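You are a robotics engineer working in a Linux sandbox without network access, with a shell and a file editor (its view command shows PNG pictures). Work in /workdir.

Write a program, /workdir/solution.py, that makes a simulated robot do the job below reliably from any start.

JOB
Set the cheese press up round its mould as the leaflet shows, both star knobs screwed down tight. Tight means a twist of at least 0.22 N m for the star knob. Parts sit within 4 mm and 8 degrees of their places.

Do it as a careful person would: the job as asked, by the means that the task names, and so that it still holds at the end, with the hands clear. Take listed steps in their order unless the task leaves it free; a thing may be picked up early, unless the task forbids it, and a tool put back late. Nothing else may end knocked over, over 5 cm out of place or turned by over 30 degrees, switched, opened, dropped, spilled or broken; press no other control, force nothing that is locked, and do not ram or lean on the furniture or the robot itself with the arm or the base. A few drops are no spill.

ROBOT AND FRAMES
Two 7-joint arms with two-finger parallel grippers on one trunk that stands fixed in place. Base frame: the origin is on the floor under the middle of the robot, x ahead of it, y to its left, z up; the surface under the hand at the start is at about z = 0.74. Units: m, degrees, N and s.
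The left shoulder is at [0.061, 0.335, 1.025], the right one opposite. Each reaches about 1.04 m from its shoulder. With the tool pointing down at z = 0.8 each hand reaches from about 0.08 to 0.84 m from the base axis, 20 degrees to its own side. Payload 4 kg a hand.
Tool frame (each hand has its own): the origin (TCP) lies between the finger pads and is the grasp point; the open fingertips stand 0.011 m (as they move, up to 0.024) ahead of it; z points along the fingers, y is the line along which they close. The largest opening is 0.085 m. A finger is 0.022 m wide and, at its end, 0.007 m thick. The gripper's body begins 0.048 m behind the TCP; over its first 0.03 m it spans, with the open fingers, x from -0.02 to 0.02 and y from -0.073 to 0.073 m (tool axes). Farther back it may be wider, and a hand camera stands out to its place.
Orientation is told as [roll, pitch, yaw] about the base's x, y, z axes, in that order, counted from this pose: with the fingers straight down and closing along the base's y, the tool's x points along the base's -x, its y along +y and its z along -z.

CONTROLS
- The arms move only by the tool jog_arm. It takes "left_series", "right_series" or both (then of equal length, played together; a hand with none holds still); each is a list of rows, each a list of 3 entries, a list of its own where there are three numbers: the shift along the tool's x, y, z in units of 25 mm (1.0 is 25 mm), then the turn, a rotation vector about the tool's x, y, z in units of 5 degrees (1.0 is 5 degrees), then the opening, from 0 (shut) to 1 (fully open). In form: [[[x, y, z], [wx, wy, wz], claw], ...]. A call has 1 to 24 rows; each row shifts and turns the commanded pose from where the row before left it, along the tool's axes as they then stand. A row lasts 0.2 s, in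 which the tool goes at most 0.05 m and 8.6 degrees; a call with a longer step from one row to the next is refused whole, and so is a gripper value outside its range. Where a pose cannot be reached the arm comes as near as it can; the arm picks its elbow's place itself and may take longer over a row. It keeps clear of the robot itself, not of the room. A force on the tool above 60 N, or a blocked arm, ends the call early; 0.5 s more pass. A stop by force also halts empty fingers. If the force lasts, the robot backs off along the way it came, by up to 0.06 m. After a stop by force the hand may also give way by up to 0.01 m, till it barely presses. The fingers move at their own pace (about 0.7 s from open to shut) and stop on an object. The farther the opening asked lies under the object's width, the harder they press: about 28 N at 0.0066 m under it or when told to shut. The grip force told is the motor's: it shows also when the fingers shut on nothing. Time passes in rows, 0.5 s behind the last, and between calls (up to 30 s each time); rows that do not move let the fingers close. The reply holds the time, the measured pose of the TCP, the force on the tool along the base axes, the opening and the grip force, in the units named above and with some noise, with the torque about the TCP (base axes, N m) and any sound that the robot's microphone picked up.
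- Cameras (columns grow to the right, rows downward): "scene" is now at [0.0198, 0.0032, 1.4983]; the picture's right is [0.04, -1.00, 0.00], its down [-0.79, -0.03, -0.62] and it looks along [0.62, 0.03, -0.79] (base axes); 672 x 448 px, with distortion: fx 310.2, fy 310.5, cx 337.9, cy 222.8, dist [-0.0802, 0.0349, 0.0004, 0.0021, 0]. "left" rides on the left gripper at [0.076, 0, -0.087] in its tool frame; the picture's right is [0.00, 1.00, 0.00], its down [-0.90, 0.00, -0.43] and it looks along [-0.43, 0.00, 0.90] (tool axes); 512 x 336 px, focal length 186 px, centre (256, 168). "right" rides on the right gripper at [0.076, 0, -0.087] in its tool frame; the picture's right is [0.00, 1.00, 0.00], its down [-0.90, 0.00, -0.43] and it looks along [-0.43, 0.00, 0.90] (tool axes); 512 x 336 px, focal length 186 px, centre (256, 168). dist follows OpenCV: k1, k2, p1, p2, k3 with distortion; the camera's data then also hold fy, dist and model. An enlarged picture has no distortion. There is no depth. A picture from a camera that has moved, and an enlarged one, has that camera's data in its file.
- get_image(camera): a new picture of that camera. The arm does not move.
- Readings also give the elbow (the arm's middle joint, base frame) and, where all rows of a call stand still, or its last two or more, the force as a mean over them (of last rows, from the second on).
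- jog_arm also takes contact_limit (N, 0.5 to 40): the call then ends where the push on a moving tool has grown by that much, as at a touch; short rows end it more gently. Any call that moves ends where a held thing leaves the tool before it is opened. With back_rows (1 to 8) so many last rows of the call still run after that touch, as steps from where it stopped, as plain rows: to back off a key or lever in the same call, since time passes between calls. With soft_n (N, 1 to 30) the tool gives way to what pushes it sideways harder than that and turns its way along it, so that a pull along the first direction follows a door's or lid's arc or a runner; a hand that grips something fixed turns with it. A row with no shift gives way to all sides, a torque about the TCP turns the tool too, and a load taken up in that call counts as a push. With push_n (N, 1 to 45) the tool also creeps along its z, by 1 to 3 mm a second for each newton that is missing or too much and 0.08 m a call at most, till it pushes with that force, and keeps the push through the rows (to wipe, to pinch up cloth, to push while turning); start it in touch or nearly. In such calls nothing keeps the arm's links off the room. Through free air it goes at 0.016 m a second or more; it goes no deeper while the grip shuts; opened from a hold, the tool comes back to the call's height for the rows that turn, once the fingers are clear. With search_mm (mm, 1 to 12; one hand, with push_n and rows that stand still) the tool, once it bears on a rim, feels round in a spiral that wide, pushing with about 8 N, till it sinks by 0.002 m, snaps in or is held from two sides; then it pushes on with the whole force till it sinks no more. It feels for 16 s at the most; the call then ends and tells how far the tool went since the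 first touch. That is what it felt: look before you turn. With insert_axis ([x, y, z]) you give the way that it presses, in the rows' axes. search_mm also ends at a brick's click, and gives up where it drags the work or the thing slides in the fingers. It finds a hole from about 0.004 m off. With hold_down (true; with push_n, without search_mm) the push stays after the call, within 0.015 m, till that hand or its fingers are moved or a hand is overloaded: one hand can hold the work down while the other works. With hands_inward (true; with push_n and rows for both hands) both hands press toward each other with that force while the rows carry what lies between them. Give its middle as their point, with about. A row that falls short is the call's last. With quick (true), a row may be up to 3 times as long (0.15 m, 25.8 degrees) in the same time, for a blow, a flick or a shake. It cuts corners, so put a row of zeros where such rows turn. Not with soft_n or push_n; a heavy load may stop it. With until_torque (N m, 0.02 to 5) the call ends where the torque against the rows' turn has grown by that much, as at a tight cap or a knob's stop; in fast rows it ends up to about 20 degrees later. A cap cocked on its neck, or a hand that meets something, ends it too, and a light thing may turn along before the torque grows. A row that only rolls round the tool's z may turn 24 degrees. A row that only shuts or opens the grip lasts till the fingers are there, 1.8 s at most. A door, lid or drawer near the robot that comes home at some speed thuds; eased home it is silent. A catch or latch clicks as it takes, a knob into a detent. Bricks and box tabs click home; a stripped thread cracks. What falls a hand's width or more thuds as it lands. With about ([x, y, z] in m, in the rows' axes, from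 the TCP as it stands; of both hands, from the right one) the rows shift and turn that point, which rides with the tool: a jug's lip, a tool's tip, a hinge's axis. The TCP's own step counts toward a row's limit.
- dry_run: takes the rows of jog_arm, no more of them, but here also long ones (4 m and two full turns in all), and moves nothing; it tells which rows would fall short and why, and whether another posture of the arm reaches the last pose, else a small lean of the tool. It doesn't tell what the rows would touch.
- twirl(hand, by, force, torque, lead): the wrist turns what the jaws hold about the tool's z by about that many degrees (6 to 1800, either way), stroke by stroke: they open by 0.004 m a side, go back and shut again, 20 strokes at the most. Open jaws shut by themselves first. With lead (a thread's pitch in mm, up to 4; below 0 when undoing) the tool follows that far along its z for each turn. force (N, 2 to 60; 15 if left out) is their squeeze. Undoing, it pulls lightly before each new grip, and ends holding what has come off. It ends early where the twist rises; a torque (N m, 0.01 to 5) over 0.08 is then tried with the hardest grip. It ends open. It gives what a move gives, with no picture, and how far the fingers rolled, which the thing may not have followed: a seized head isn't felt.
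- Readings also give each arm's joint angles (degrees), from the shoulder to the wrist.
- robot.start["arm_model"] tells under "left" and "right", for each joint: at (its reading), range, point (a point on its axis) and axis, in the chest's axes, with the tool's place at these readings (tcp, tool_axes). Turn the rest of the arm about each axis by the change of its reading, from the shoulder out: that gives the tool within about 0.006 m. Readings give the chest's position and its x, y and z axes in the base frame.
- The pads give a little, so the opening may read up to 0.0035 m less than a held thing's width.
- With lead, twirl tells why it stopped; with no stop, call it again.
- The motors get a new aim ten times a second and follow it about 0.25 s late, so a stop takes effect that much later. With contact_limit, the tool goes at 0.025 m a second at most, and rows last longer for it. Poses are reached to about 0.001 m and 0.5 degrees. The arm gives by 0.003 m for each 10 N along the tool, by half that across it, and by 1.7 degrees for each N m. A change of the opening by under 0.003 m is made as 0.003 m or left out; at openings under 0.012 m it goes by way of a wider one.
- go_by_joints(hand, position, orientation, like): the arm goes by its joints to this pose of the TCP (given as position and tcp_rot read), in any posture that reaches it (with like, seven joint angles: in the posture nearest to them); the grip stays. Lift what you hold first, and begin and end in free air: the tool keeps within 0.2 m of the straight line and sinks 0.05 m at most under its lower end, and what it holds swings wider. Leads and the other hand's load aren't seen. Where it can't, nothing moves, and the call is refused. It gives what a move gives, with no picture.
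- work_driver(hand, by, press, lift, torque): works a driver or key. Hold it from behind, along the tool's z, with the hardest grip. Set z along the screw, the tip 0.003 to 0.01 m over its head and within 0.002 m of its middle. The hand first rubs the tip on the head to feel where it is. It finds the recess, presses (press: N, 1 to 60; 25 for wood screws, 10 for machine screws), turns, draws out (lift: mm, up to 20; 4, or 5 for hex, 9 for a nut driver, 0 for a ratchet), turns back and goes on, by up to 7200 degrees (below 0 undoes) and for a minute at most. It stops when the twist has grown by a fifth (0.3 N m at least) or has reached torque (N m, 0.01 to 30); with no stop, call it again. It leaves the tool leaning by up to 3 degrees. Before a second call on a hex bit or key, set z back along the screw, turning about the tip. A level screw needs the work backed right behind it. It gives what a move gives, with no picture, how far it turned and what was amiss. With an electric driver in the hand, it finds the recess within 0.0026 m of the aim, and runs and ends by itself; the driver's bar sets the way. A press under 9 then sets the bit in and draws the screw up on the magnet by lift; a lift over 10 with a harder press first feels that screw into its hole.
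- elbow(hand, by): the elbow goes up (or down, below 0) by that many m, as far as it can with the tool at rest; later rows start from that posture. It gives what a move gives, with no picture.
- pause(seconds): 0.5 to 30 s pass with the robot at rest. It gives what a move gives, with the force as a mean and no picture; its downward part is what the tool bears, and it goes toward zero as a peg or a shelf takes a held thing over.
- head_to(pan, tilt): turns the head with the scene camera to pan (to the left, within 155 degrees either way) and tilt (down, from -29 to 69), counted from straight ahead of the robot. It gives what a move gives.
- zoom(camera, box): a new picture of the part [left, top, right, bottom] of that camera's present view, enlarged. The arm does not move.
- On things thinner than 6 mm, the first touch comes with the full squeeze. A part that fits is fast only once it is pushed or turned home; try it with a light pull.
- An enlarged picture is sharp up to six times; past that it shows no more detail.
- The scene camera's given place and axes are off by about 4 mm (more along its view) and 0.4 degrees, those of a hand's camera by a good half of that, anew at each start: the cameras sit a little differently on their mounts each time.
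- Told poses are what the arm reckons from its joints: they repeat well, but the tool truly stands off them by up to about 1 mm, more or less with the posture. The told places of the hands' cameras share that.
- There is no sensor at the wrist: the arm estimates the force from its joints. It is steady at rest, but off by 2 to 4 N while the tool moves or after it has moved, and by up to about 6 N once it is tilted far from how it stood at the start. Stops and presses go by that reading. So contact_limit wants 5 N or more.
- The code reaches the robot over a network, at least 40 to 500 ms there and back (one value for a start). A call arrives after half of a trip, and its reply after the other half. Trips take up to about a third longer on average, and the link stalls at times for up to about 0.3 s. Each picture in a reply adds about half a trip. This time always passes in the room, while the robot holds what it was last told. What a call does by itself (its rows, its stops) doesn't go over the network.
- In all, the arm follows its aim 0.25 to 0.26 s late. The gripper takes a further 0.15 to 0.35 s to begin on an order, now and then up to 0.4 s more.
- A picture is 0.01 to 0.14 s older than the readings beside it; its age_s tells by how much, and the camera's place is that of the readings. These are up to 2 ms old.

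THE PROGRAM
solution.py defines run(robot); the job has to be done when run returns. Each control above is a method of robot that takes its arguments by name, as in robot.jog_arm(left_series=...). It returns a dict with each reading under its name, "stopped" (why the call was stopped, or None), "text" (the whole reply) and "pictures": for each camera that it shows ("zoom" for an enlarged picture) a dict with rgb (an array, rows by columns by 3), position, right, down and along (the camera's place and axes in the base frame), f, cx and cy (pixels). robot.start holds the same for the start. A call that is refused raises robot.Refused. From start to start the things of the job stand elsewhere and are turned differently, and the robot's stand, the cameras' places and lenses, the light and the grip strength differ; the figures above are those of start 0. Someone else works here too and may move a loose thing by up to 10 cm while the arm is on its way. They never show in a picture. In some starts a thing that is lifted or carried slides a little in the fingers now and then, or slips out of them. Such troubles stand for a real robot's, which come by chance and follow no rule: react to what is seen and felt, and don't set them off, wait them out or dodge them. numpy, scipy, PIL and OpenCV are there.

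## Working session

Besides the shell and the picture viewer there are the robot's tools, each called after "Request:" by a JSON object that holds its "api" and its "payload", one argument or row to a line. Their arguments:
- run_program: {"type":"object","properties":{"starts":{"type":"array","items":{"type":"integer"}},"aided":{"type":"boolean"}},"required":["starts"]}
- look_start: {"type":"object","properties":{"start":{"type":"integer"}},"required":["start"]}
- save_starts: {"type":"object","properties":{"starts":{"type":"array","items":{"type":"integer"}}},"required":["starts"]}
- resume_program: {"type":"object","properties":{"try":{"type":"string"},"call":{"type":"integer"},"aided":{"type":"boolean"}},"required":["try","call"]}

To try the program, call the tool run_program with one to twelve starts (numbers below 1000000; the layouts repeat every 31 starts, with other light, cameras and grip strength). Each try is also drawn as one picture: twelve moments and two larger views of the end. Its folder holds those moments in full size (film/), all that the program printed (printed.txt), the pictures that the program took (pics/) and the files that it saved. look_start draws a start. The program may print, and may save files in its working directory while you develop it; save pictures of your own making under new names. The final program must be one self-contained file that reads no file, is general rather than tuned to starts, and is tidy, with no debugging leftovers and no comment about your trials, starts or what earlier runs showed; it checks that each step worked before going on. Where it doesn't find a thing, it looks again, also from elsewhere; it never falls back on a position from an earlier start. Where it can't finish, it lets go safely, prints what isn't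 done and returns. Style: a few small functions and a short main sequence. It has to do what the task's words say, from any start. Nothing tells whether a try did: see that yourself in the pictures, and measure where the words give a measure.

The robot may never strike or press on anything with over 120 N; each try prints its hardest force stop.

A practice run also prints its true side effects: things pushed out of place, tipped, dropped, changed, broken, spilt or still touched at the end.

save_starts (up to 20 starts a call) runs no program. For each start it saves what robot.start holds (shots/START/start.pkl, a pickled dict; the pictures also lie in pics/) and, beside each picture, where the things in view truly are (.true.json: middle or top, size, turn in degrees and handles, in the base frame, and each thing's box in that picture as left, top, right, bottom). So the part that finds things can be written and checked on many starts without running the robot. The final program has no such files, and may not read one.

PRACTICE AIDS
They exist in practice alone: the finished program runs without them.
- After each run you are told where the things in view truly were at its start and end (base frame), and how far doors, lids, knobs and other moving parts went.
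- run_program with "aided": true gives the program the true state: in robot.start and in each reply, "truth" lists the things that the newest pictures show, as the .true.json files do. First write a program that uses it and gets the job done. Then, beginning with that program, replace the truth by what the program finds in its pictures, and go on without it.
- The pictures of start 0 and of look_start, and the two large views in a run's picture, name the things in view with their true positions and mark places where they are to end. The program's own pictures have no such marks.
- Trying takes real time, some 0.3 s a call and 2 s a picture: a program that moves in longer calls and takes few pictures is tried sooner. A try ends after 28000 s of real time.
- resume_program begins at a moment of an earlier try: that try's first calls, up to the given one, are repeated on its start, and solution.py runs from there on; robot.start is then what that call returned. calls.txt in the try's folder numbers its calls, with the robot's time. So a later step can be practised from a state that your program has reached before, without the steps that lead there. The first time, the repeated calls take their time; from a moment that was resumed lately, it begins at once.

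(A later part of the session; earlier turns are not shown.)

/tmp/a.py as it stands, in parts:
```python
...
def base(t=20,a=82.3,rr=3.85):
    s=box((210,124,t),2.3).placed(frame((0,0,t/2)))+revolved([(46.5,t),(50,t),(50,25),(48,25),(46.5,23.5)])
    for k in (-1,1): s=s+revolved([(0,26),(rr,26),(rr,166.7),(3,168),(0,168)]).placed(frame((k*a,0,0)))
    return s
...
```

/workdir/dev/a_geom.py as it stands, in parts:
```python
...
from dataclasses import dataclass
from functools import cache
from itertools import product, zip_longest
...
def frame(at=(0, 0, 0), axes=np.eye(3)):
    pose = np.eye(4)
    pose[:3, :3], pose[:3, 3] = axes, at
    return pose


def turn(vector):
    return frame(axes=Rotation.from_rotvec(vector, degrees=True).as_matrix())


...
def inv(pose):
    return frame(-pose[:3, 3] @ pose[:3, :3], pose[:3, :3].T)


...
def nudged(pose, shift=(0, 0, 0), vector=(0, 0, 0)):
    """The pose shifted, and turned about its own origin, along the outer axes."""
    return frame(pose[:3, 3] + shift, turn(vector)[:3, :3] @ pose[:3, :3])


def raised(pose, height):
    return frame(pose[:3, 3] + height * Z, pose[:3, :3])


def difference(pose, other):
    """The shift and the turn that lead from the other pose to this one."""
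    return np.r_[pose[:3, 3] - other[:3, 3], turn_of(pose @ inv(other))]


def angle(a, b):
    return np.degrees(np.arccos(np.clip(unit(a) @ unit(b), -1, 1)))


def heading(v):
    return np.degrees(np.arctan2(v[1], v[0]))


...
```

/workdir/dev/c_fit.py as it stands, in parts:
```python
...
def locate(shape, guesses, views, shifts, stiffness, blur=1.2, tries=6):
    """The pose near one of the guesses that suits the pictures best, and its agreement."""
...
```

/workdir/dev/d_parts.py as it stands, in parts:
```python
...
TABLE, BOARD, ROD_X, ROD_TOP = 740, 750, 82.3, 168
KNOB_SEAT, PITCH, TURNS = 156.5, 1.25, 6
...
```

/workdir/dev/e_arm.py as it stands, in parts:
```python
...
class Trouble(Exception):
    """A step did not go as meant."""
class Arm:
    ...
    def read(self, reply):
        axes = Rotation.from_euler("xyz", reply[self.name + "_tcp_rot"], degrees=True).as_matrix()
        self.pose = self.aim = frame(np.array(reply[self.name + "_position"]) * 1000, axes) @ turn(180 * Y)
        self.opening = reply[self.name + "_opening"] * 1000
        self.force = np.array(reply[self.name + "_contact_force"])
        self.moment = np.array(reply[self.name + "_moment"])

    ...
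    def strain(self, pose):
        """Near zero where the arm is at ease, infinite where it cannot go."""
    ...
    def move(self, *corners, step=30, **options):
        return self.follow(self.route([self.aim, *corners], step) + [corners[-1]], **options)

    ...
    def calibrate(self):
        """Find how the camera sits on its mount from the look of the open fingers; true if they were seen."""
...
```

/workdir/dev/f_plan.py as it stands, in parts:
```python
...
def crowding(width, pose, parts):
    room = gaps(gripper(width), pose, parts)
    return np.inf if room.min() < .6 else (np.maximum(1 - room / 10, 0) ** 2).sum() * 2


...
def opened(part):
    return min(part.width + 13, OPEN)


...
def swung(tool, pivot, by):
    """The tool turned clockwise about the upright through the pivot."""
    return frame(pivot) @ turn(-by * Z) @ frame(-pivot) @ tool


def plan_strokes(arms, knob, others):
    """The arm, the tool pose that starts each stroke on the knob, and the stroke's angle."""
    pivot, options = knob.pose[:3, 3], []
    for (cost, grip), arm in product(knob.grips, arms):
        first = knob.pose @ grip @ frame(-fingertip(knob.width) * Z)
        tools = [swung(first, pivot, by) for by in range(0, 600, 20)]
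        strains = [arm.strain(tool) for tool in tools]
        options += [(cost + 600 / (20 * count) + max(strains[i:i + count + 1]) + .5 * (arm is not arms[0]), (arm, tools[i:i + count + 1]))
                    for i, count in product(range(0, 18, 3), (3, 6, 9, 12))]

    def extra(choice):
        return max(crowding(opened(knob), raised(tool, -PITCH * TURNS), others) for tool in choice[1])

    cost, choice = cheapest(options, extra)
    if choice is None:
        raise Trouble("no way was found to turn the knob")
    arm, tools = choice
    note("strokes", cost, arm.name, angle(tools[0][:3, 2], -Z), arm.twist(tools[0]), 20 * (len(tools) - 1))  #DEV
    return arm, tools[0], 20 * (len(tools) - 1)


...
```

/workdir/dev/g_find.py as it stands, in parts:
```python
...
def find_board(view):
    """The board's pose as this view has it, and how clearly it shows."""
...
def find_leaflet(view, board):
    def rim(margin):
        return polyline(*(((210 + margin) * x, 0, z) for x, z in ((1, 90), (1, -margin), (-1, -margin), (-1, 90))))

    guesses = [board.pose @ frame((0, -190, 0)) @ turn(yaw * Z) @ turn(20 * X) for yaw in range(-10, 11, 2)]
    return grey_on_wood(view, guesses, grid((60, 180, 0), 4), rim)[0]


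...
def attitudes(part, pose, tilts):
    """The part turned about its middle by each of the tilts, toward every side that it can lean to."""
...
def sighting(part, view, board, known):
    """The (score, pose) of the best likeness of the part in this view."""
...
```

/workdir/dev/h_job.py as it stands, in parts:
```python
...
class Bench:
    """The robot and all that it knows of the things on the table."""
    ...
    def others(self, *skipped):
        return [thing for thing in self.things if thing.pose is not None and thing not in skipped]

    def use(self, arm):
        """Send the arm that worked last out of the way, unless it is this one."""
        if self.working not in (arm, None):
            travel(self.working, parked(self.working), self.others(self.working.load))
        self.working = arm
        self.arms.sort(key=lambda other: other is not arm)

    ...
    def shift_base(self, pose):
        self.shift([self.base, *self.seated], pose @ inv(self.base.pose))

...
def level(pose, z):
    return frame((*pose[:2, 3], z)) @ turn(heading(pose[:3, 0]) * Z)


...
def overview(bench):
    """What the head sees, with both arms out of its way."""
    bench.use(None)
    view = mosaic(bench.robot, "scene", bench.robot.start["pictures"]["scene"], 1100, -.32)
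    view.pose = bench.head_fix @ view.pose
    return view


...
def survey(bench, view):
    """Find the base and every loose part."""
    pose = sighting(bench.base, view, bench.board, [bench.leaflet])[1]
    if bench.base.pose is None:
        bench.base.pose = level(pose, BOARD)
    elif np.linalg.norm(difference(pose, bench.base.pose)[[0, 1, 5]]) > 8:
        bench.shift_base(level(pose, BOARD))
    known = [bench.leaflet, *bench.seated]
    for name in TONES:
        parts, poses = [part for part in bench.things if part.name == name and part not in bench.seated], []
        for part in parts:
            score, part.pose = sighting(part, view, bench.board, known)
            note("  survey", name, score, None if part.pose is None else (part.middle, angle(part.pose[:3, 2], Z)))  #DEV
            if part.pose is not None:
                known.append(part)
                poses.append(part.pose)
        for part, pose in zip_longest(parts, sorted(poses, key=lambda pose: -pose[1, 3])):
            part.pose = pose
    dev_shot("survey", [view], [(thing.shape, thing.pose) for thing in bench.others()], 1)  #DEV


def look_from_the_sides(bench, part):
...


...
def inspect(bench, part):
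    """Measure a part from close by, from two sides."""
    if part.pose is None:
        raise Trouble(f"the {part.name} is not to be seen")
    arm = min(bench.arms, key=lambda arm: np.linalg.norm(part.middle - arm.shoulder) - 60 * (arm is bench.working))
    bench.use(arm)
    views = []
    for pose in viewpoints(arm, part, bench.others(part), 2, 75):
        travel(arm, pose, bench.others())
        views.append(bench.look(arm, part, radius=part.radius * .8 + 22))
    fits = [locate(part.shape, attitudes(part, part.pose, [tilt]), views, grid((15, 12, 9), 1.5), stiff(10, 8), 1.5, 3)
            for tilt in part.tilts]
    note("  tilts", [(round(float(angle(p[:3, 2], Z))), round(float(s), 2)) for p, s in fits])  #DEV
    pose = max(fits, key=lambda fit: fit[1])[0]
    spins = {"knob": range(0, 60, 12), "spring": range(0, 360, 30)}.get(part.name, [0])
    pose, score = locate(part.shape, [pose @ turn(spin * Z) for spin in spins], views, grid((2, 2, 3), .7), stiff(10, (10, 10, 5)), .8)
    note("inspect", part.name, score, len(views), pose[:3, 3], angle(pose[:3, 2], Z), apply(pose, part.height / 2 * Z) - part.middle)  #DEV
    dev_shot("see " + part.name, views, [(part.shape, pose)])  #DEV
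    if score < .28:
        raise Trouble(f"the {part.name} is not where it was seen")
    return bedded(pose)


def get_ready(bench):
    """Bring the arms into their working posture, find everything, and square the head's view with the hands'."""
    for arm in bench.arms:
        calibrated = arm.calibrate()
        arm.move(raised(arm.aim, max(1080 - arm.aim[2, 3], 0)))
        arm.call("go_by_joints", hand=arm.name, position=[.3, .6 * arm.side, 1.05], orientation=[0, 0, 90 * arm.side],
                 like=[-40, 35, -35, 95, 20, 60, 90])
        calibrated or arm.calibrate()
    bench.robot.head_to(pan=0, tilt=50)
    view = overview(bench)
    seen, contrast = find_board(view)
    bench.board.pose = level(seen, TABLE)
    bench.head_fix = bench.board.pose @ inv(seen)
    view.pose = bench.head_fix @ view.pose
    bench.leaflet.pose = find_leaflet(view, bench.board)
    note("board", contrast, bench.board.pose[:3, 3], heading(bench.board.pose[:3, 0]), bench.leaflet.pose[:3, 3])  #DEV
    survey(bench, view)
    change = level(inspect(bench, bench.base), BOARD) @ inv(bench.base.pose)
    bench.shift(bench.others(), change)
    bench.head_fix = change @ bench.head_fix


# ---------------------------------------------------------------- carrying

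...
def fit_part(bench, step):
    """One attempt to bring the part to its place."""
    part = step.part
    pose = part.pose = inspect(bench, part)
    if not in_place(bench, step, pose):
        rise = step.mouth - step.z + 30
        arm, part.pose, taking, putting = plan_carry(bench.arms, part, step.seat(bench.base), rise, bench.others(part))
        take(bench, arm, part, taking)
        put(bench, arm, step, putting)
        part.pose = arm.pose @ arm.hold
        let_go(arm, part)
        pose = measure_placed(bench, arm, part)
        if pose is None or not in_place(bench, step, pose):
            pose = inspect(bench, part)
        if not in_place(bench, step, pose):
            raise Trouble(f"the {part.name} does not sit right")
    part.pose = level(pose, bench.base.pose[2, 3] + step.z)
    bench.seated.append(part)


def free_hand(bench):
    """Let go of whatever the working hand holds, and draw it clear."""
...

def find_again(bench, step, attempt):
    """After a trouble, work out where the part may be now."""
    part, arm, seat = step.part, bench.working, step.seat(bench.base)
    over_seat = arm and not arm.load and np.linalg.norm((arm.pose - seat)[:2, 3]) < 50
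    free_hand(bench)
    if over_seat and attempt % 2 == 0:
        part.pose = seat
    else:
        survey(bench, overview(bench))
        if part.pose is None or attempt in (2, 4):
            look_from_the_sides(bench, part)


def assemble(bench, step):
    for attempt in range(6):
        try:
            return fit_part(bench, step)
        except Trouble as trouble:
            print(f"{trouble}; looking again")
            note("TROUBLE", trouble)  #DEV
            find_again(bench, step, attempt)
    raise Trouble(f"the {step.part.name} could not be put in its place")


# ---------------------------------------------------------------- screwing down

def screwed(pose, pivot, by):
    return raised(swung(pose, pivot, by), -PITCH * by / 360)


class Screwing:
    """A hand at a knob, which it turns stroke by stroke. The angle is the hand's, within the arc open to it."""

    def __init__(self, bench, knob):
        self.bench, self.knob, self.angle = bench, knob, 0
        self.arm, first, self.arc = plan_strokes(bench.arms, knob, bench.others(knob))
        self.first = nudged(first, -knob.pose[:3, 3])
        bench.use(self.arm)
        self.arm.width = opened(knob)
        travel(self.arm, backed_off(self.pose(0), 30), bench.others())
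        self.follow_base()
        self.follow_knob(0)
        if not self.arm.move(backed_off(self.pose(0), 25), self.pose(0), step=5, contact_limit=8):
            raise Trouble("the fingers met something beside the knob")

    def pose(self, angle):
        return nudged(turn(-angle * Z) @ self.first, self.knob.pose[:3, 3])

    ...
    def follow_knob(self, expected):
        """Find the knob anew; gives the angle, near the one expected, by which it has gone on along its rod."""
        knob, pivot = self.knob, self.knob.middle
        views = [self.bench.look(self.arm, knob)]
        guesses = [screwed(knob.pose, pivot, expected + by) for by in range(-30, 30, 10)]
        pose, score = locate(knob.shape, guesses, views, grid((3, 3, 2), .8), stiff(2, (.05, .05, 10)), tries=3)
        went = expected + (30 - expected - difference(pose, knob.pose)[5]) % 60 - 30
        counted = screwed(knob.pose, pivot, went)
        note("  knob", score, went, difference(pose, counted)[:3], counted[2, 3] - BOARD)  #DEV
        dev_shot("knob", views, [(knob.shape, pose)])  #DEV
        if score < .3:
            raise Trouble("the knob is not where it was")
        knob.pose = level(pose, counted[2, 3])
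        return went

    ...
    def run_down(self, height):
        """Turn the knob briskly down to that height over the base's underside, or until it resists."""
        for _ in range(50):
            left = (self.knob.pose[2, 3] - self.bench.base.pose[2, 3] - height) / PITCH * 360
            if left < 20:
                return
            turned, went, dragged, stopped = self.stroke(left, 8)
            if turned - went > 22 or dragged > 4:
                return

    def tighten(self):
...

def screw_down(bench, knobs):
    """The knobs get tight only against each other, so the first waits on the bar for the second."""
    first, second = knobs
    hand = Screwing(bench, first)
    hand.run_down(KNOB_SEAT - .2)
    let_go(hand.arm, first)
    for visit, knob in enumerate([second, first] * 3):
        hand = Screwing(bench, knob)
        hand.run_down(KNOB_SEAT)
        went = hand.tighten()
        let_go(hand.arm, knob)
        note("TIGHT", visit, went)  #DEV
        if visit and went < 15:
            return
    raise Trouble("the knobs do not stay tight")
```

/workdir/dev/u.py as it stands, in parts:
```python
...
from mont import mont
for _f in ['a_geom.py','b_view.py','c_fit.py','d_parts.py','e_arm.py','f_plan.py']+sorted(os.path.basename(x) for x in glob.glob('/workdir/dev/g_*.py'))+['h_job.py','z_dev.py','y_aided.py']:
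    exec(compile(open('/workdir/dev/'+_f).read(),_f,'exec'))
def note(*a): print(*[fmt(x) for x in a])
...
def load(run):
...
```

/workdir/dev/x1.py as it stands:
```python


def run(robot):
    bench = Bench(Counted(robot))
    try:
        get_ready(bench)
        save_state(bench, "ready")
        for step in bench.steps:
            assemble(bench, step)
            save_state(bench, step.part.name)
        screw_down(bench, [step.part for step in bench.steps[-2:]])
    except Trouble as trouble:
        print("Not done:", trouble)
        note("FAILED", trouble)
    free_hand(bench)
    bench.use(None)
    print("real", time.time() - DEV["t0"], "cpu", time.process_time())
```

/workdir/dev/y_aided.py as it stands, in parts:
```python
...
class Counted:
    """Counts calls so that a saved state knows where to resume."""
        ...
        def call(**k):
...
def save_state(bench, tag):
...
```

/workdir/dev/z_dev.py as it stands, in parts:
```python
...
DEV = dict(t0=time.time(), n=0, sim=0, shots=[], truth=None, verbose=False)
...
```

```bash
cd /workdir/dev && python3 - <<'EOF'
s=open('h_job.py').read()
def rep(a,b):
    global s
    assert s.count(a)==1,(s.count(a),a)
    s=s.replace(a,b)
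rep('''    pose = sighting(bench.base, view, bench.board, [bench.leaflet])[1]
    if bench.base.pose is None:
        bench.base.pose = level(pose, BOARD)
    elif np.linalg.norm(difference(pose, bench.base.pose)[[0, 1, 5]]) > 8:
        bench.shift_base(level(pose, BOARD))
    known = [bench.leaflet, *bench.seated]
''','''    known = [bench.leaflet, *bench.seated]
''')
rep('''"""Find the base and every loose part."""''','''"""Find every loose part."""''')
rep('''    fits = [locate(part.shape, attitudes(part, part.pose, [tilt]), views''','''    if not views:
        raise Trouble(f"the {part.name} is out of reach")
    fits = [locate(part.shape, attitudes(part, part.pose, [tilt]), views''')
i=s.index('def get_ready(bench)'); j=s.index('# ---------------------------------------------------------------- carrying')
s=s[:i]+'''def unfold(arm):
    """Bring the arm into its working posture, and make sure of its camera."""
    calibrated = arm.calibrate()
    arm.move(raised(arm.aim, max(1080 - arm.aim[2, 3], 0)))
    arm.call("go_by_joints", hand=arm.name, position=[.3, .6 * arm.side, 1.05], orientation=[0, 0, 90 * arm.side],
             like=[-40, 35, -35, 95, 20, 60, 90])
    calibrated or arm.calibrate()


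def find_all(bench, attempt):
    """Find the board, level the head's view by it, and find what is on it."""
    bench.robot.head_to(pan=(0, 6, -6)[attempt % 3], tilt=50 - 4 * (attempt // 3))
    bench.head_fix = np.eye(4)
    view = overview(bench)
    seen, contrast = find_board(view)
    if contrast < .15:
        raise Trouble("the parts board is not to be seen")
    bench.board.pose = level(seen, TABLE)
    bench.head_fix = bench.board.pose @ inv(seen)
    view.pose = bench.head_fix @ view.pose
    bench.leaflet.pose = find_leaflet(view, bench.board)
    note("board", contrast, bench.board.pose[:3, 3], heading(bench.board.pose[:3, 0]), bench.leaflet.pose[:3, 3])  #DEV
    bench.base.pose = level(sighting(bench.base, view, bench.board, [bench.leaflet])[1], BOARD)
    survey(bench, view)
    bench.base.pose = level(inspect(bench, bench.base), BOARD)


def find_base(bench, view):
    """Measure the base anew, looking for it in the view if it is not where it was."""
    try:
        pose = inspect(bench, bench.base)
    except Trouble:
        bench.shift_base(level(sighting(bench.base, view, bench.board, [bench.leaflet])[1], BOARD))
        pose = inspect(bench, bench.base)
    bench.shift_base(level(pose, BOARD))


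'''+s[j:]
rep('''    part.pose = level(pose, bench.base.pose[2, 3] + step.z)
    bench.seated.append(part)
''','''    z = bench.base.pose[2, 3] + step.z
    part.pose = level(pose, min(z, pose[2, 3] + 1) if part.name == "knob" else z)
    bench.seated.append(part)
''')
i=s.index('def find_again('); j=s.index('# ---------------------------------------------------------------- screwing down')
s=s[:i]+'''def find_again(bench, step, attempt):
    """After a trouble, work out where the part may be now."""
    part, arm, seat = step.part, bench.working, step.seat(bench.base)
    carried = arm and arm.load
    over_seat = arm and not carried and np.linalg.norm((arm.pose - seat)[:2, 3]) < 50
    free_hand(bench)
    if over_seat and attempt % 2:
        part.pose = seat
        return
    view = overview(bench)
    survey(bench, view)
    if carried:
        find_base(bench, view)
    if part.pose is None or attempt in (3, 5):
        look_from_the_sides(bench, part)


def persist(action, failure):
    """Call the action with the number of the attempt until it gets through."""
    for attempt in range(7):
        try:
            return action(attempt)
        except Trouble as trouble:
            print(f"Trying again: {trouble}.")
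            note("TROUBLE", trouble)  #DEV
    raise Trouble(failure)


def assemble(bench, step):
    def action(attempt):
        if attempt:
            find_again(bench, step, attempt)
        fit_part(bench, step)

    persist(action, f"the {step.part.name} could not be put in its place")


'''+s[j:]
rep("        knob.pose = level(pose, counted[2, 3])\n","        knob.pose = level(pose, np.clip(counted[2, 3], pose[2, 3] - 1.5, pose[2, 3] + 1.5))\n")
rep('''            if turned - went > 22 or dragged > 4:
                return
''','''            if abs(turned - went) > 22 or dragged > 4:
                return
        raise Trouble("the knob does not run down")
''')
rep('''def screw_down(bench, knobs):
    """The knobs get tight only against each other, so the first waits on the bar for the second."""
    first, second = knobs
''','''def screw_down(bench, attempt):
    """The knobs get tight only against each other, so the first waits on the bar for the second."""
    if attempt:
        free_hand(bench)
        find_base(bench, overview(bench))
        for step in bench.steps[-2:]:
            bench.seated = [part for part in bench.seated if part is not step.part]
            assemble(bench, step)
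    first, second = (step.part for step in bench.steps[-2:])
''')
open('h_job.py','w').write(s)

s=open('f_plan.py').read()
rep('''        tools = [swung(first, pivot, by) for by in range(0, 600, 20)]
        strains = [arm.strain(tool) for tool in tools]
        options += [(cost + 600 / (20 * count) + max(strains[i:i + count + 1]) + .5 * (arm is not arms[0]), (arm, tools[i:i + count + 1]))
                    for i, count in product(range(0, 18, 3), (3, 6, 9, 12))]
''','''        tools = [swung(first, pivot, by) for by in range(0, 630, 15)]
        strains = [arm.strain(tool) for tool in tools]
        cost += .5 * (arm is not arms[0])
        options += [(cost + 40 / count + max(strains[i:i + count + 1]), (arm, tools[i:i + count + 1]))
                    for i, count in product(range(24), (2, 6, 10, 14, 18))]
''')
rep('''        return max(crowding(opened(knob), raised(tool, -PITCH * TURNS), others) for tool in choice[1])
''','''        return max(crowding(opened(knob), raised(tool, -sink), others) for tool in choice[1][::2])
''')
rep('def plan_strokes(arms, knob, others):','def plan_strokes(arms, knob, sink, others):')
rep('''    """The arm, the tool pose that starts each stroke on the knob, and the stroke's angle."""''','''    """The arm, the tool pose that starts each stroke on a knob that will sink so far, and the stroke's angle."""''')
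s=s.replace("20 * (len(tools) - 1)","15 * (len(tools) - 1)")
open('f_plan.py','w').write(s)
s=open('h_job.py').read()
rep("plan_strokes(bench.arms, knob, bench.others(knob))","plan_strokes(bench.arms, knob, self.above(KNOB_SEAT), bench.others(knob))")
rep('''    def pose(self, angle):
        return nudged(turn''','''    def above(self, height):
        return self.knob.pose[2, 3] - self.bench.base.pose[2, 3] - height

    def pose(self, angle):
        return nudged(turn''')
rep("left = (self.knob.pose[2, 3] - self.bench.base.pose[2, 3] - height) / PITCH * 360","left = self.above(height) / PITCH * 360")
rep("for _ in range(50):","for _ in range(90):")
open('h_job.py','w').write(s)
open('x1.py','w').write('''

def run(robot):
    bench = Bench(Counted(robot))
    try:
        for arm in bench.arms:
            unfold(arm)
        persist(partial(find_all, bench), "the press was not found")
        save_state(bench, "ready")
        for step in bench.steps:
            assemble(bench, step)
            save_state(bench, step.part.name)
        persist(partial(screw_down, bench), "the knobs could not be tightened")
        note("DONE")
    except Trouble as trouble:
        print("Not done:", trouble)
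        note("FAILED", trouble)
    free_hand(bench)
    bench.use(None)
    print("real", time.time() - DEV["t0"], "cpu", time.process_time())
''')
s=open('a_geom.py').read()
rep("from functools import cache","from functools import cache, partial")
open('a_geom.py','w').write(s)
EOF
cat > lg.sh <<'EOF'
#!/bin/bash
# lg.sh run : the essentials of each log
for d in /workdir/runs/$1*; do echo "== $(basename $d): $(grep -c . $d/log.txt) lines; $(tail -1 $d/log.txt | cut -c1-80)"; grep -E "TROUBLE|FAILED|STOP|SOUND|OFF|TIGHT|felt|strokes" $d/log.txt | grep -v "torque grew" | sed -E 's/^\[([0-9]+) r[0-9]+ c[0-9]+\] +/\1 /; s/  +/ /g; s/jog_arm stopped in//; s/\((left|right) hand\)//; s/the force on the tool changed by as much as was asked; the comma?n?/contact/' | cut -c1-170; done
EOF
chmod +x lg.sh; ./build.sh y_aided.py x1.py; cd ..; python3 -c "import solution"
cat > /tmp/t5.py <<'EOF'
exec(open('/workdir/dev/u.py').read())
import pickle
class R: 
    start=pickle.load(open('/workdir/shots/5/start.pkl','rb')); Refused=Exception
for x,y in ((585,-110),(735,70),(735,-110),(720,110),(567,49)):
    b=Bench(R)
    b.board.pose=frame((x-40,y,740))@turn(90*Z); b.base.pose=frame((x,y,750))@turn(90*Z); b.leaflet.pose=b.board.pose@frame((0,-190,0))@turn(20*X)
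    for st in b.steps: st.part.pose=st.seat(b.base)
    for st in b.steps[-2:]:
        t=time.time()
        try: plan_strokes(b.arms,st.part,7.5,b.others(st.part))
        except Trouble as e: print(e)
        print(x,y,round(time.time()-t,1))
EOF
OMP_NUM_THREADS=1 python3 /tmp/t5.py
```

```text
strokes 3.05 left 0.00 75.00 210
585 -110 0.2
strokes 3.35 right 0.00 150.00 270
585 -110 0.1
strokes 7.36 left 33.00 60.00 150
735 70 0.1
strokes 9.48 left 33.00 15.00 90
735 70 0.1
strokes 9.68 left 33.00 15.00 90
735 -110 0.1
strokes 7.64 right 22.00 90.00 150
735 -110 0.1
strokes 5.49 left 0.00 120.00 270
720 110 0.2
strokes 8.34 left 22.00 15.00 90
720 110 0.1
strokes 2.97 left 0.00 90.00 210
567 49 0.1
strokes 3.08 left 0.00 75.00 210
567 49 0.1
```

Request:
{"api": "run_program", "payload": {
  "starts": [34,36,42,31,32,33]
}}

```text
start 34: the program ran to its end; ended at 1954 s after 812 calls; force stops 0; side effects: none; picture: runs/026_start34/film.png
truly, at the start (base frame, m): cheese press base middle [0.567, 0.049, 0.834], turned -89.0 degrees; whey tray middle [0.404, 0.287, 0.76], turned -91.0 degrees; filled cheese mould middle [0.722, -0.245, 0.765], turned -127.0 degrees; blue follower disc middle [0.58, -0.232, 0.766], turned -13.0 degrees; pusher block middle [0.64, 0.431, 0.767], turned -59.0 degrees; pale pressure bar middle [0.465, 0.047, 0.765], turned -89.0 degrees; red gauge pin middle [0.524, -0.142, 0.782], turned -89.0 degrees; spring cup middle [0.429, 0.42, 0.755], turned -97.0 degrees; steel spring middle [0.475, 0.396, 0.765], turned 5.0 degrees; spring cup middle [0.464, -0.16, 0.755], turned 15.0 degrees; steel spring middle [0.584, -0.373, 0.751], turned -175.0 degrees; dark top bar middle [0.382, -0.049, 0.756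], turned -85.0 degrees; star knob middle [0.569, 0.424, 0.759], turned -59.0 degrees; star knob middle [0.519, -0.333, 0.759], turned 55.0 degrees; grey parts board middle [0.527, 0.048, 0.752], turned -89.0 degrees; cheese press leaflet middle [0.824, 0.068, 0.873], turned -90.0 degrees
truly, at the end (base frame, m): cheese press base middle [0.563, 0.049, 0.834], turned -90.0 degrees; whey tray middle [0.563, 0.048, 0.78], turned -10.0 degrees; filled cheese mould middle [0.564, 0.047, 0.799], turned -102.0 degrees; blue follower disc middle [0.564, 0.048, 0.82], turned 12.0 degrees; pusher block middle [0.565, 0.047, 0.829], turned -151.0 degrees; pale pressure bar middle [0.564, 0.048, 0.853], turned -90.0 degrees; red gauge pin middle [0.564, 0.048, 0.881], turned -109.0 degrees; spring cup middle [0.563, 0.13, 0.864], turned -161.0 degrees; steel spring middle [0.563, 0.13, 0.878], turned 174.0 degrees; spring cup middle [0.563, -0.033, 0.865], turned -70.0 degrees; steel spring middle [0.563, -0.033, 0.879], turned -77.0 degrees; dark top bar middle [0.563, 0.048, 0.899], turned 90.0 degrees; star knob middle [0.563, 0.131, 0.914], turned 88.0 degrees; star knob middle [0.564, -0.033, 0.916], turned -178.0 degrees
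Trying again: the spring is not where it was seen.
Trying again: the spring is not where it was seen.
Trying again: the spring is not where it was seen.
Trying again: the base is not where it was.
Trying again: the base is not where it was.
Trying again: the base is not where it was.
Trying again: the knob is not where it was.
Trying again: the knob is not where it was seen.
Trying again: the knob is not where it was seen.
Trying again: the knob is not where it was seen.
Trying again: the knob is not where it was seen.
Trying again: the knob is not where it was seen.
Trying again: the knob is not where it was seen.
Trying again: the knob is not where it was seen.
Trying again: the knob could not be put in its place.
Trying again: the base is not where it was seen.
Trying again: the base is not where it was seen.
Not done: the knobs could not be tightened
real 3410.645767688751 cpu 472.604049665

start 36: the program ran to its end; ended at 570 s after 218 calls; force stops 0; side effects: none; picture: runs/026_start36/film.png
truly, at the start (base frame, m): cheese press base middle [0.735, 0.07, 0.834], turned -90.0 degrees; whey tray middle [0.77, 0.255, 0.76], turned -90.0 degrees; filled cheese mould middle [0.78, -0.115, 0.775], turned -90.0 degrees; blue follower disc middle [0.712, -0.24, 0.766], turned -10.0 degrees; pusher block middle [0.771, 0.423, 0.767], turned 141.0 degrees; pale pressure bar middle [0.633, 0.07, 0.765], turned -90.0 degrees; red gauge pin middle [0.69, -0.12, 0.782], turned -90.0 degrees; spring cup middle [0.687, 0.302, 0.755], turned -64.0 degrees; steel spring middle [0.661, 0.406, 0.765], turned -17.0 degrees; spring cup middle [0.653, -0.133, 0.755], turned 47.0 degrees; steel spring middle [0.785, -0.282, 0.765], turned -103.0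 degrees; dark top bar middle [0.58, 0.07, 0.764], turned -90.0 degrees; star knob middle [0.581, 0.331, 0.759], turned -131.0 degrees; star knob middle [0.688, -0.331, 0.751], turned 128.0 degrees; grey parts board middle [0.695, 0.07, 0.752], turned -90.0 degrees
truly, at the end (base frame, m): cheese press base middle [0.735, 0.07, 0.834], turned -90.0 degrees; whey tray middle [0.735, 0.069, 0.781], turned -77.0 degrees; filled cheese mould middle [0.735, 0.07, 0.8], turned -65.0 degrees; blue follower disc middle [0.734, 0.071, 0.821], turned -69.0 degrees; pusher block middle [0.735, 0.071, 0.83], turned 155.0 degrees; pale pressure bar middle [0.633, 0.07, 0.765], turned -90.0 degrees; red gauge pin middle [0.69, -0.12, 0.782], turned -90.0 degrees; spring cup middle [0.687, 0.302, 0.755], turned -64.0 degrees; steel spring middle [0.661, 0.406, 0.765], turned -17.0 degrees; spring cup middle [0.653, -0.133, 0.755], turned 47.0 degrees; steel spring middle [0.785, -0.282, 0.765], turned -103.0 degrees; dark top bar middle [0.58, 0.07, 0.764], turned -90.0 degrees; star knob middle [0.581, 0.331, 0.759], turned -131.0 degrees; star knob middle [0.688, -0.331, 0.751], turned 128.0 degrees
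Trying again: the pale bar is not where it was seen.
Trying again: the pale bar is not where it was seen.
Trying again: the pale bar is not where it was seen.
Trying again: the pale bar is not where it was seen.
Trying again: the pale bar is not where it was seen.
Trying again: the pale bar is not where it was seen.
Trying again: the pale bar is not where it was seen.
Not done: the pale bar could not be put in its place
real 884.0883786678314 cpu 199.247434861

start 42: the program ran to its end; ended at 1780 s after 724 calls; force stops 0; side effects: none; picture: runs/026_start42/film.png
truly, at the start (base frame, m): cheese press base middle [0.735, 0.09, 0.834], turned -90.0 degrees; whey tray middle [0.77, 0.275, 0.76], turned -90.0 degrees; filled cheese mould middle [0.804, -0.11, 0.775], turned -67.0 degrees; blue follower disc middle [0.601, -0.219, 0.766], turned 23.0 degrees; pusher block middle [0.879, 0.389, 0.757], turned 39.0 degrees; pale pressure bar middle [0.633, 0.09, 0.765], turned -90.0 degrees; red gauge pin middle [0.69, -0.1, 0.782], turned -90.0 degrees; spring cup middle [0.537, 0.285, 0.751], turned 142.0 degrees; steel spring middle [0.663, 0.275, 0.765], turned 71.0 degrees; spring cup middle [0.537, -0.141, 0.751], turned -51.0 degrees; steel spring middle [0.583, -0.142, 0.765], turned -137.0 degrees; dark top bar middle [0.51, 0.121, 0.746], turned -86.0 degrees; star knob middle [0.691, 0.45, 0.759], turned 14.0 degrees; star knob middle [0.757, -0.298, 0.759], turned -48.0 degrees; grey parts board middle [0.695, 0.09, 0.752], turned -90.0 degrees
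truly, at the end (base frame, m): cheese press base middle [0.734, 0.131, 0.834], turned -87.0 degrees; whey tray middle [0.733, 0.13, 0.781], turned -81.0 degrees; filled cheese mould middle [0.733, 0.129, 0.8], turned -29.0 degrees; blue follower disc middle [0.732, 0.129, 0.821], turned 106.0 degrees; pusher block middle [0.732, 0.128, 0.83], turned 29.0 degrees; pale pressure bar middle [0.734, 0.13, 0.854], turned -87.0 degrees; red gauge pin middle [0.734, 0.131, 0.882], turned -104.0 degrees; spring cup middle [0.729, 0.213, 0.865], turned -87.0 degrees; steel spring middle [0.729, 0.214, 0.879], turned 94.0 degrees; spring cup middle [0.739, 0.049, 0.867], turned -154.0 degrees; steel spring middle [0.739, 0.05, 0.881], turned -63.0 degrees; dark top bar middle [0.734, 0.13, 0.901], turned -87.0 degrees; star knob middle [0.729, 0.213, 0.915], turned -46.0 degrees; star knob middle [0.738, 0.049, 0.923], turned -56.0 degrees
Trying again: the mould slipped out.
Trying again: the knob is not where it was.
Trying again: the base is not where it was.
Trying again: the base is not where it was seen.
Trying again: the knob is not where it was seen.
Trying again: the knob is not where it was seen.
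Trying again: the knob is not where it was seen.
Trying again: the knob is not where it was seen.
Trying again: the knob is not where it was seen.
Trying again: the knob could not be put in its place.
Trying again: the base is not where it was seen.
Trying again: the base is not where it was seen.
Trying again: the base is not where it was seen.
Trying again: the base is not where it was seen.
Trying again: the base is not where it was seen.
Not done: the knobs could not be tightened
real 3141.865711927414 cpu 466.991650235

start 31: the program ran to its end; ended at 608 s after 216 calls; force stops 0; side effects: none; picture: runs/026_start31/film.png
truly, at the start (base frame, m): cheese press base middle [0.635, -0.01, 0.834], turned -90.0 degrees; whey tray middle [0.466, 0.377, 0.76], turned -50.0 degrees; filled cheese mould middle [0.68, -0.195, 0.775], turned -90.0 degrees; blue follower disc middle [0.698, -0.375, 0.766], turned -165.0 degrees; pusher block middle [0.777, 0.307, 0.757], turned -40.0 degrees; pale pressure bar middle [0.533, -0.01, 0.765], turned -90.0 degrees; red gauge pin middle [0.59, -0.2, 0.782], turned -90.0 degrees; spring cup middle [0.481, 0.211, 0.755], turned -147.0 degrees; steel spring middle [0.598, 0.289, 0.765], turned 6.0 degrees; spring cup middle [0.471, -0.164, 0.755], turned 101.0 degrees; steel spring middle [0.629, -0.386, 0.765], turned -93.0 degrees; dark top bar middle [0.43, -0.087, 0.752], turned -95.0 degrees; star knob middle [0.575, 0.132, 0.759], turned 117.0 degrees; star knob middle [0.533, -0.411, 0.751], turned 110.0 degrees; grey parts board middle [0.595, -0.01, 0.752], turned -90.0 degrees; cheese press leaflet middle [0.871, -0.014, 0.873], turned -89.0 degrees
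truly, at the end (base frame, m): cheese press base middle [0.635, -0.01, 0.834], turned -90.0 degrees; whey tray middle [0.634, -0.011, 0.781], turned 54.0 degrees; filled cheese mould middle [0.635, -0.011, 0.8], turned 96.0 degrees; blue follower disc middle [0.634, -0.011, 0.821], turned -99.0 degrees; pusher block middle [0.725, 0.246, 0.77], turned -79.0 degrees; pale pressure bar middle [0.533, -0.01, 0.765], turned -90.0 degrees; red gauge pin middle [0.59, -0.2, 0.782], turned -90.0 degrees; spring cup middle [0.481, 0.211, 0.755], turned -147.0 degrees; steel spring middle [0.598, 0.289, 0.765], turned 6.0 degrees; spring cup middle [0.471, -0.164, 0.755], turned 101.0 degrees; steel spring middle [0.629, -0.386, 0.765], turned -93.0 degrees; dark top bar middle [0.43, -0.087, 0.752], turned -95.0 degrees; star knob middle [0.575, 0.132, 0.759], turned 117.0 degrees; star knob middle [0.533, -0.411, 0.751], turned 110.0 degrees
Trying again: the tray does not sit right.
Trying again: the pusher block slipped out.
Trying again: no way was found to carry the pusher block.
Trying again: no way was found to carry the pusher block.
Trying again: the pusher block is not where it was seen.
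Trying again: no way was found to carry the pusher block.
Trying again: the pusher block is not where it was seen.
Trying again: no way was found to carry the pusher block.
Not done: the pusher block could not be put in its place
real 889.7379190921783 cpu 207.607247983

start 32: the program crashed; ended at 1885 s after 712 calls; force stops 0; side effects: none; picture: runs/026_start32/film.png
truly, at the start (base frame, m): cheese press base middle [0.599, -0.056, 0.834], turned 95.0 degrees; whey tray middle [0.615, 0.142, 0.76], turned -90.0 degrees; filled cheese mould middle [0.626, -0.228, 0.775], turned -90.0 degrees; blue follower disc middle [0.601, -0.44, 0.764], turned 100.0 degrees; pusher block middle [0.715, 0.217, 0.757], turned 54.0 degrees; pale pressure bar middle [0.478, -0.043, 0.765], turned -90.0 degrees; red gauge pin middle [0.536, -0.233, 0.782], turned -90.0 degrees; spring cup middle [0.611, 0.341, 0.755], turned -80.0 degrees; steel spring middle [0.461, 0.308, 0.765], turned -4.0 degrees; spring cup middle [0.402, -0.278, 0.755], turned 40.0 degrees; steel spring middle [0.672, -0.369, 0.765], turned 129.0 degrees; dark top bar middle [0.422, 0.041, 0.762], turned -91.0 degrees; star knob middle [0.514, 0.256, 0.759], turned 116.0 degrees; star knob middle [0.459, -0.311, 0.759], turned -176.0 degrees; grey parts board middle [0.54, -0.043, 0.752], turned -90.0 degrees; cheese press leaflet middle [0.821, -0.058, 0.873], turned -88.0 degrees
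truly, at the end (base frame, m): cheese press base middle [0.592, -0.058, 0.834], turned 97.0 degrees; whey tray middle [0.592, -0.059, 0.781], turned -108.0 degrees; filled cheese mould middle [0.593, -0.059, 0.799], turned -74.0 degrees; blue follower disc middle [0.594, -0.058, 0.82], turned -118.0 degrees; pusher block middle [0.594, -0.059, 0.829], turned -4.0 degrees; pale pressure bar middle [0.592, -0.059, 0.853], turned -83.0 degrees; red gauge pin middle [0.592, -0.059, 0.881], turned 104.0 degrees; spring cup middle [0.582, 0.023, 0.864], turned 28.0 degrees; steel spring middle [0.582, 0.023, 0.878], turned -11.0 degrees; spring cup middle [0.602, -0.139, 0.865], turned 78.0 degrees; steel spring middle [0.602, -0.139, 0.879], turned -63.0 degrees; dark top bar middle [0.591, -0.059, 0.9], turned -83.0 degrees; star knob middle [0.583, 0.023, 0.915], turned -149.0 degrees; star knob middle [0.602, -0.14, 0.916], turned 7.0 degrees; cheese press leaflet middle [0.821, -0.058, 0.873], turned -88.0 degrees
Trying again: the spring is not where it was seen.
Trying again: the knob is not where it was.
Trying again: the knob is not where it was seen.
Trying again: the knob is not where it was seen.
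Trying again: the knob is not where it was seen.
Trying again: the knob is not where it was seen.
Trying again: the knob is not where it was seen.
Trying again: the knob is not where it was seen.
Trying again: the knob is not where it was seen.
Trying again: the knob could not be put in its place.
Trying again: the base is not where it was seen.
Trying again: the base is not where it was seen.
Traceback (most recent call last):
  File "solution.py", line 1086, in find_base
    pose = inspect(bench, bench.base)
  File "solution.py", line 1052, in inspect
    raise Trouble(f"the {part.name} is not where it was seen")
<run_path>.Trouble: the base is not where it was seen

During handling of the above exception, another exception occurred:

Traceback (most recent call last):
  File "solution.py", line 1547, in run
    persist(partial(screw_down, bench), "the knobs could not be tightened")
    ~~~~~~~^^^^^^^^^^^^^^^^^^^^^^^^^^^^^^^^^^^^^^^^^^^^^^^^^^^^^^^^^^^^^^^^
  File "solution.py", line 1288, in persist
    return action(attempt)
  File "solution.py", line 1406, in screw_down
    find_base(bench, overview(bench))
    ~~~~~~~~~^^^^^^^^^^^^^^^^^^^^^^^^
  File "solution.py", line 1089, in find_base
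    pose = inspect(bench, bench.base)
  File "solution.py", line 1039, in inspect
    travel(arm, pose, bench.others())
    ~~~~~~^^^^^^^^^^^^^^^^^^^^^^^^^^^
  File "solution.py", line 768, in travel
    if not arm.follow(best[1] + [goal] * 2):
                      ~~~~~~~~^~~~~~~~~~~~
TypeError: unsupported operand type(s) for +: 'NoneType' and 'list'

start 33: the program ran to its end; ended at 1108 s after 424 calls; force stops 0; side effects: none; picture: runs/026_start33/film.png
truly, at the start (base frame, m): cheese press base middle [0.619, -0.031, 0.834], turned -92.0 degrees; whey tray middle [0.659, 0.153, 0.76], turned -92.0 degrees; filled cheese mould middle [0.679, -0.186, 0.775], turned -93.0 degrees; blue follower disc middle [0.622, -0.296, 0.766], turned -116.0 degrees; pusher block middle [0.793, 0.233, 0.757], turned 137.0 degrees; pale pressure bar middle [0.517, -0.028, 0.765], turned -92.0 degrees; red gauge pin middle [0.568, -0.219, 0.782], turned -92.0 degrees; spring cup middle [0.433, -0.161, 0.755], turned 30.0 degrees; steel spring middle [0.58, 0.171, 0.765], turned -79.0 degrees; spring cup middle [0.594, -0.183, 0.755], turned 166.0 degrees; steel spring middle [0.519, -0.336, 0.765], turned -75.0 degrees; dark top bar middle [0.42, 0.054, 0.751], turned 88.0 degrees; star knob middle [0.583, 0.32, 0.759], turned -84.0 degrees; star knob middle [0.527, -0.396, 0.759], turned 32.0 degrees; grey parts board middle [0.579, -0.03, 0.752], turned -92.0 degrees; cheese press leaflet middle [0.858, -0.058, 0.873], turned -89.0 degrees
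truly, at the end (base frame, m): cheese press base middle [0.596, -0.023, 0.837], turned -104.0 degrees; whey tray middle [0.593, -0.023, 0.784], turned -51.0 degrees; filled cheese mould middle [0.594, -0.024, 0.803], turned 112.0 degrees; blue follower disc middle [0.595, -0.025, 0.824], turned 112.0 degrees; pusher block middle [0.595, -0.026, 0.833], turned 43.0 degrees; pale pressure bar middle [0.597, -0.023, 0.858], turned -103.0 degrees; red gauge pin middle [0.568, -0.219, 0.782], turned -92.0 degrees; spring cup middle [0.616, 0.057, 0.862], turned -81.0 degrees; steel spring middle [0.617, 0.058, 0.876], turned -105.0 degrees; spring cup middle [0.579, -0.102, 0.878], turned 30.0 degrees; steel spring middle [0.521, -0.337, 0.765], turned -81.0 degrees; dark top bar middle [0.42, 0.054, 0.751], turned 88.0 degrees; star knob middle [0.583, 0.32, 0.759], turned -84.0 degrees; star knob middle [0.527, -0.396, 0.759], turned 32.0 degrees
Trying again: the spring slipped out.
Trying again: the spring does not sit right.
Trying again: the spring does not go in.
Trying again: the base is not where it was seen.
Trying again: the spring is not where it was seen.
Trying again: the spring does not go in.
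Trying again: the spring does not go in.
Not done: the spring could not be put in its place
real 2036.902866601944 cpu 287.820686863
```

```bash
cd /workdir; f() { sed -E 's/^\[([0-9]+) r[0-9]+ c[0-9]+\] +/\1 /; s/  +/ /g' | cut -c1-170; }; n=$(grep -n "strokes" runs/026_start32/log.txt | head -1 | cut -d: -f1); tail -n +$n runs/026_start32/log.txt | grep -v survey | f | awk 'NR<8 || NR>62' | head -70
```

```text
879 strokes 2.96 right 0.00 168.09 270
883 base 0.56 [ 0.22 -1.05 0. 0. -0. -0.33]
883 knob 0.67 0.26 [-0.32 0.56 0.15] 163.99
901 turned 269.79 False [-0.32 0.34 0.17] [0. 3.2 0.4] 0.01 32.80
903 base 0.73 [-1.05 0.9 -0. -0. 0. 0.25]
903 knob 0.71 270.75 [ 0.57 -0.95 0.12] 163.05
903 truth []
1244 turned 269.91 False [0.21 0.52 1.46] [2.1 3.4 0.1] 0.01 33.80
1246 base 0.54 [ 0.06 0.05 -0. -0. -0. -0.1 ]
1246 knob 0.71 269.84 [ 0.01 -0.11 0.36] 158.37
1246 truth []
1269 turned 269.81 False [0.49 0.49 1.19] [-0.1 3.3 0.9] 0.06 32.40
1271 base 0.51 [ 0.25 -0.22 -0. -0. -0. -0.23]
1271 knob 0.69 269.51 [0.07 0.1 0.36] 157.43
1271 truth []
1294 turned 269.81 False [0.31 0.64 0.93] [ 1.3 3. -0.6] 0.20 33.80
1296 base 0.52 [-0.02 0.03 -0. 0. -0. -0.08]
1296 knob 0.72 269.44 [-0.13 -0.2 0.54] 156.49
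1296 truth []
1313 STOP right jog_arm stopped in row 5 (right hand): the torque grew by the amount asked; the commanded pose is now t [ 604.3 -140.8 936.7] [0.3 2.1 0.1]
1313 turned 8.01 True [-0.13 0.92 0.76] [0.3 2.1 0.1] -0.01 32.40
1315 base 0.51 [ 0.13 -1.54 -0. 0. -0. -0.02]
1315 knob 0.72 6.03 [-0.51 1.88 0.27] 156.47
1315 truth []
1323 STOP right jog_arm stopped in row 3 (right hand): the torque grew by the amount asked; the commanded pose is now t [ 603.5 -141. 935.6] [-0.1 0.4 -0.7]
1323 turned 1.90 True [-0.52 0.38 -0.34] [-0.1 0.4 -0.7] 0.00 32.80
1325 base 0.55 [-0.27 -0.11 -0. 0. -0. -0.54]
1325 knob 0.71 -0.03 [0.15 0.05 0.16] 156.47
1325 truth []
1333 STOP right jog_arm stopped in row 3 (right hand): the torque grew by the amount asked; the commanded pose is now t [ 602.6 -141.7 935.9] [0.2 0.5 0.4]
1333 turned 2.00 True [-0.53 -0.21 -0.04] [0.2 0.5 0.4] 0.00 32.80
1335 base 0.55 [-0.49 0.04 -0. 0. -0. -0.61]
1335 knob 0.70 0.45 [-0.06 -0.16 0.18] 156.47
1335 truth []
1343 TIGHT 0 6.45
1343 strokes 2.91 right 0.00 169.26 270
1346 base 0.51 [-0.4 -0.57 0. -0. -0. -0.17]
1346 knob 0.67 -0.04 [-0.89 -0.69 0.34] 156.26
1359 turned 19.56 False [-0.12 1.03 0.43] [0. 2.9 0.4] 0.19 33.80
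1361 base 0.57 [ 0.2 0.07 -0. -0. -0. 0.05]
1361 knob 0.69 19.68 [ 0.29 0.23 -0.05] 156.20
1361 truth []
1371 turned 19.70 False [0.17 0.42 0.19] [ 2. 3.2 -0.2] 0.10 33.80
1373 base 0.51 [-0.22 -0.52 -0. 0. -0. 0.26]
1373 knob 0.70 19.66 [0.43 0.36 0.09] 156.14
1373 truth []
1384 turned 19.80 False [0.53 0.38 0.35] [3.2 0.1 1.6] 0.11 33.80
1386 base 0.56 [-0.26 -0.01 -0. -0. -0. -0.12]
1386 knob 0.72 19.43 [0.09 0.19 0. ] 156.10
1386 truth []
1395 turned 19.90 False [ 0.31 -0.57 0.59] [1.7 0.9 1.6] 0.11 33.80
1398 base 0.48 [-0.68 -0.4 -0. 0. -0. 0.14]
1398 knob 0.68 20.21 [ 0.48 0.2 -0.03] 156.13
1398 truth []
1407 turned 19.60 False [ 0.58 0.05 -0.54] [ 3.3 0.5 -0.6] 0.12 33.80
1409 base 0.39 [0.02 0.02 0. 0. 0. 0.05]
1409 knob 0.72 19.44 [ 0.25 -0.33 0.01] 156.37
1409 truth []
1419 turned 19.60 False [ 0.09 -0.31 -0.27] [-0.3 -0.1 -0.5] 0.18 33.80
1421 base 0.32 [ 0.77 -0.7 0. 0. -0. -0.15]
1421 knob 0.54 19.36 [-0.3 -0.12 0.74] 157.21
1421 truth []
1431 turned 19.80 False [ 0.42 -0.44 0.49] [ 1.8 -0.8 -0.8] 0.16 33.80
1433 base 0.39 [ 1.68 -0.61 0. -0. 0. 0.17]
1433 knob 0.38 22.36 [ 1.77 -2.06 2.68] 159.88
1433 truth []
1443 turned 19.50 False [ 1.11 -2.18 0.53] [ 1.7 -5.9 -0.4] 0.23 33.80
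1446 base 0.28 [ 5.6 -5.8 -0. -0. 0. -0.41]
1446 knob 0.12 1.74 [ 2.65 -2.63 -1.22] 169.65
1446 TROUBLE the knob is not where it was
```

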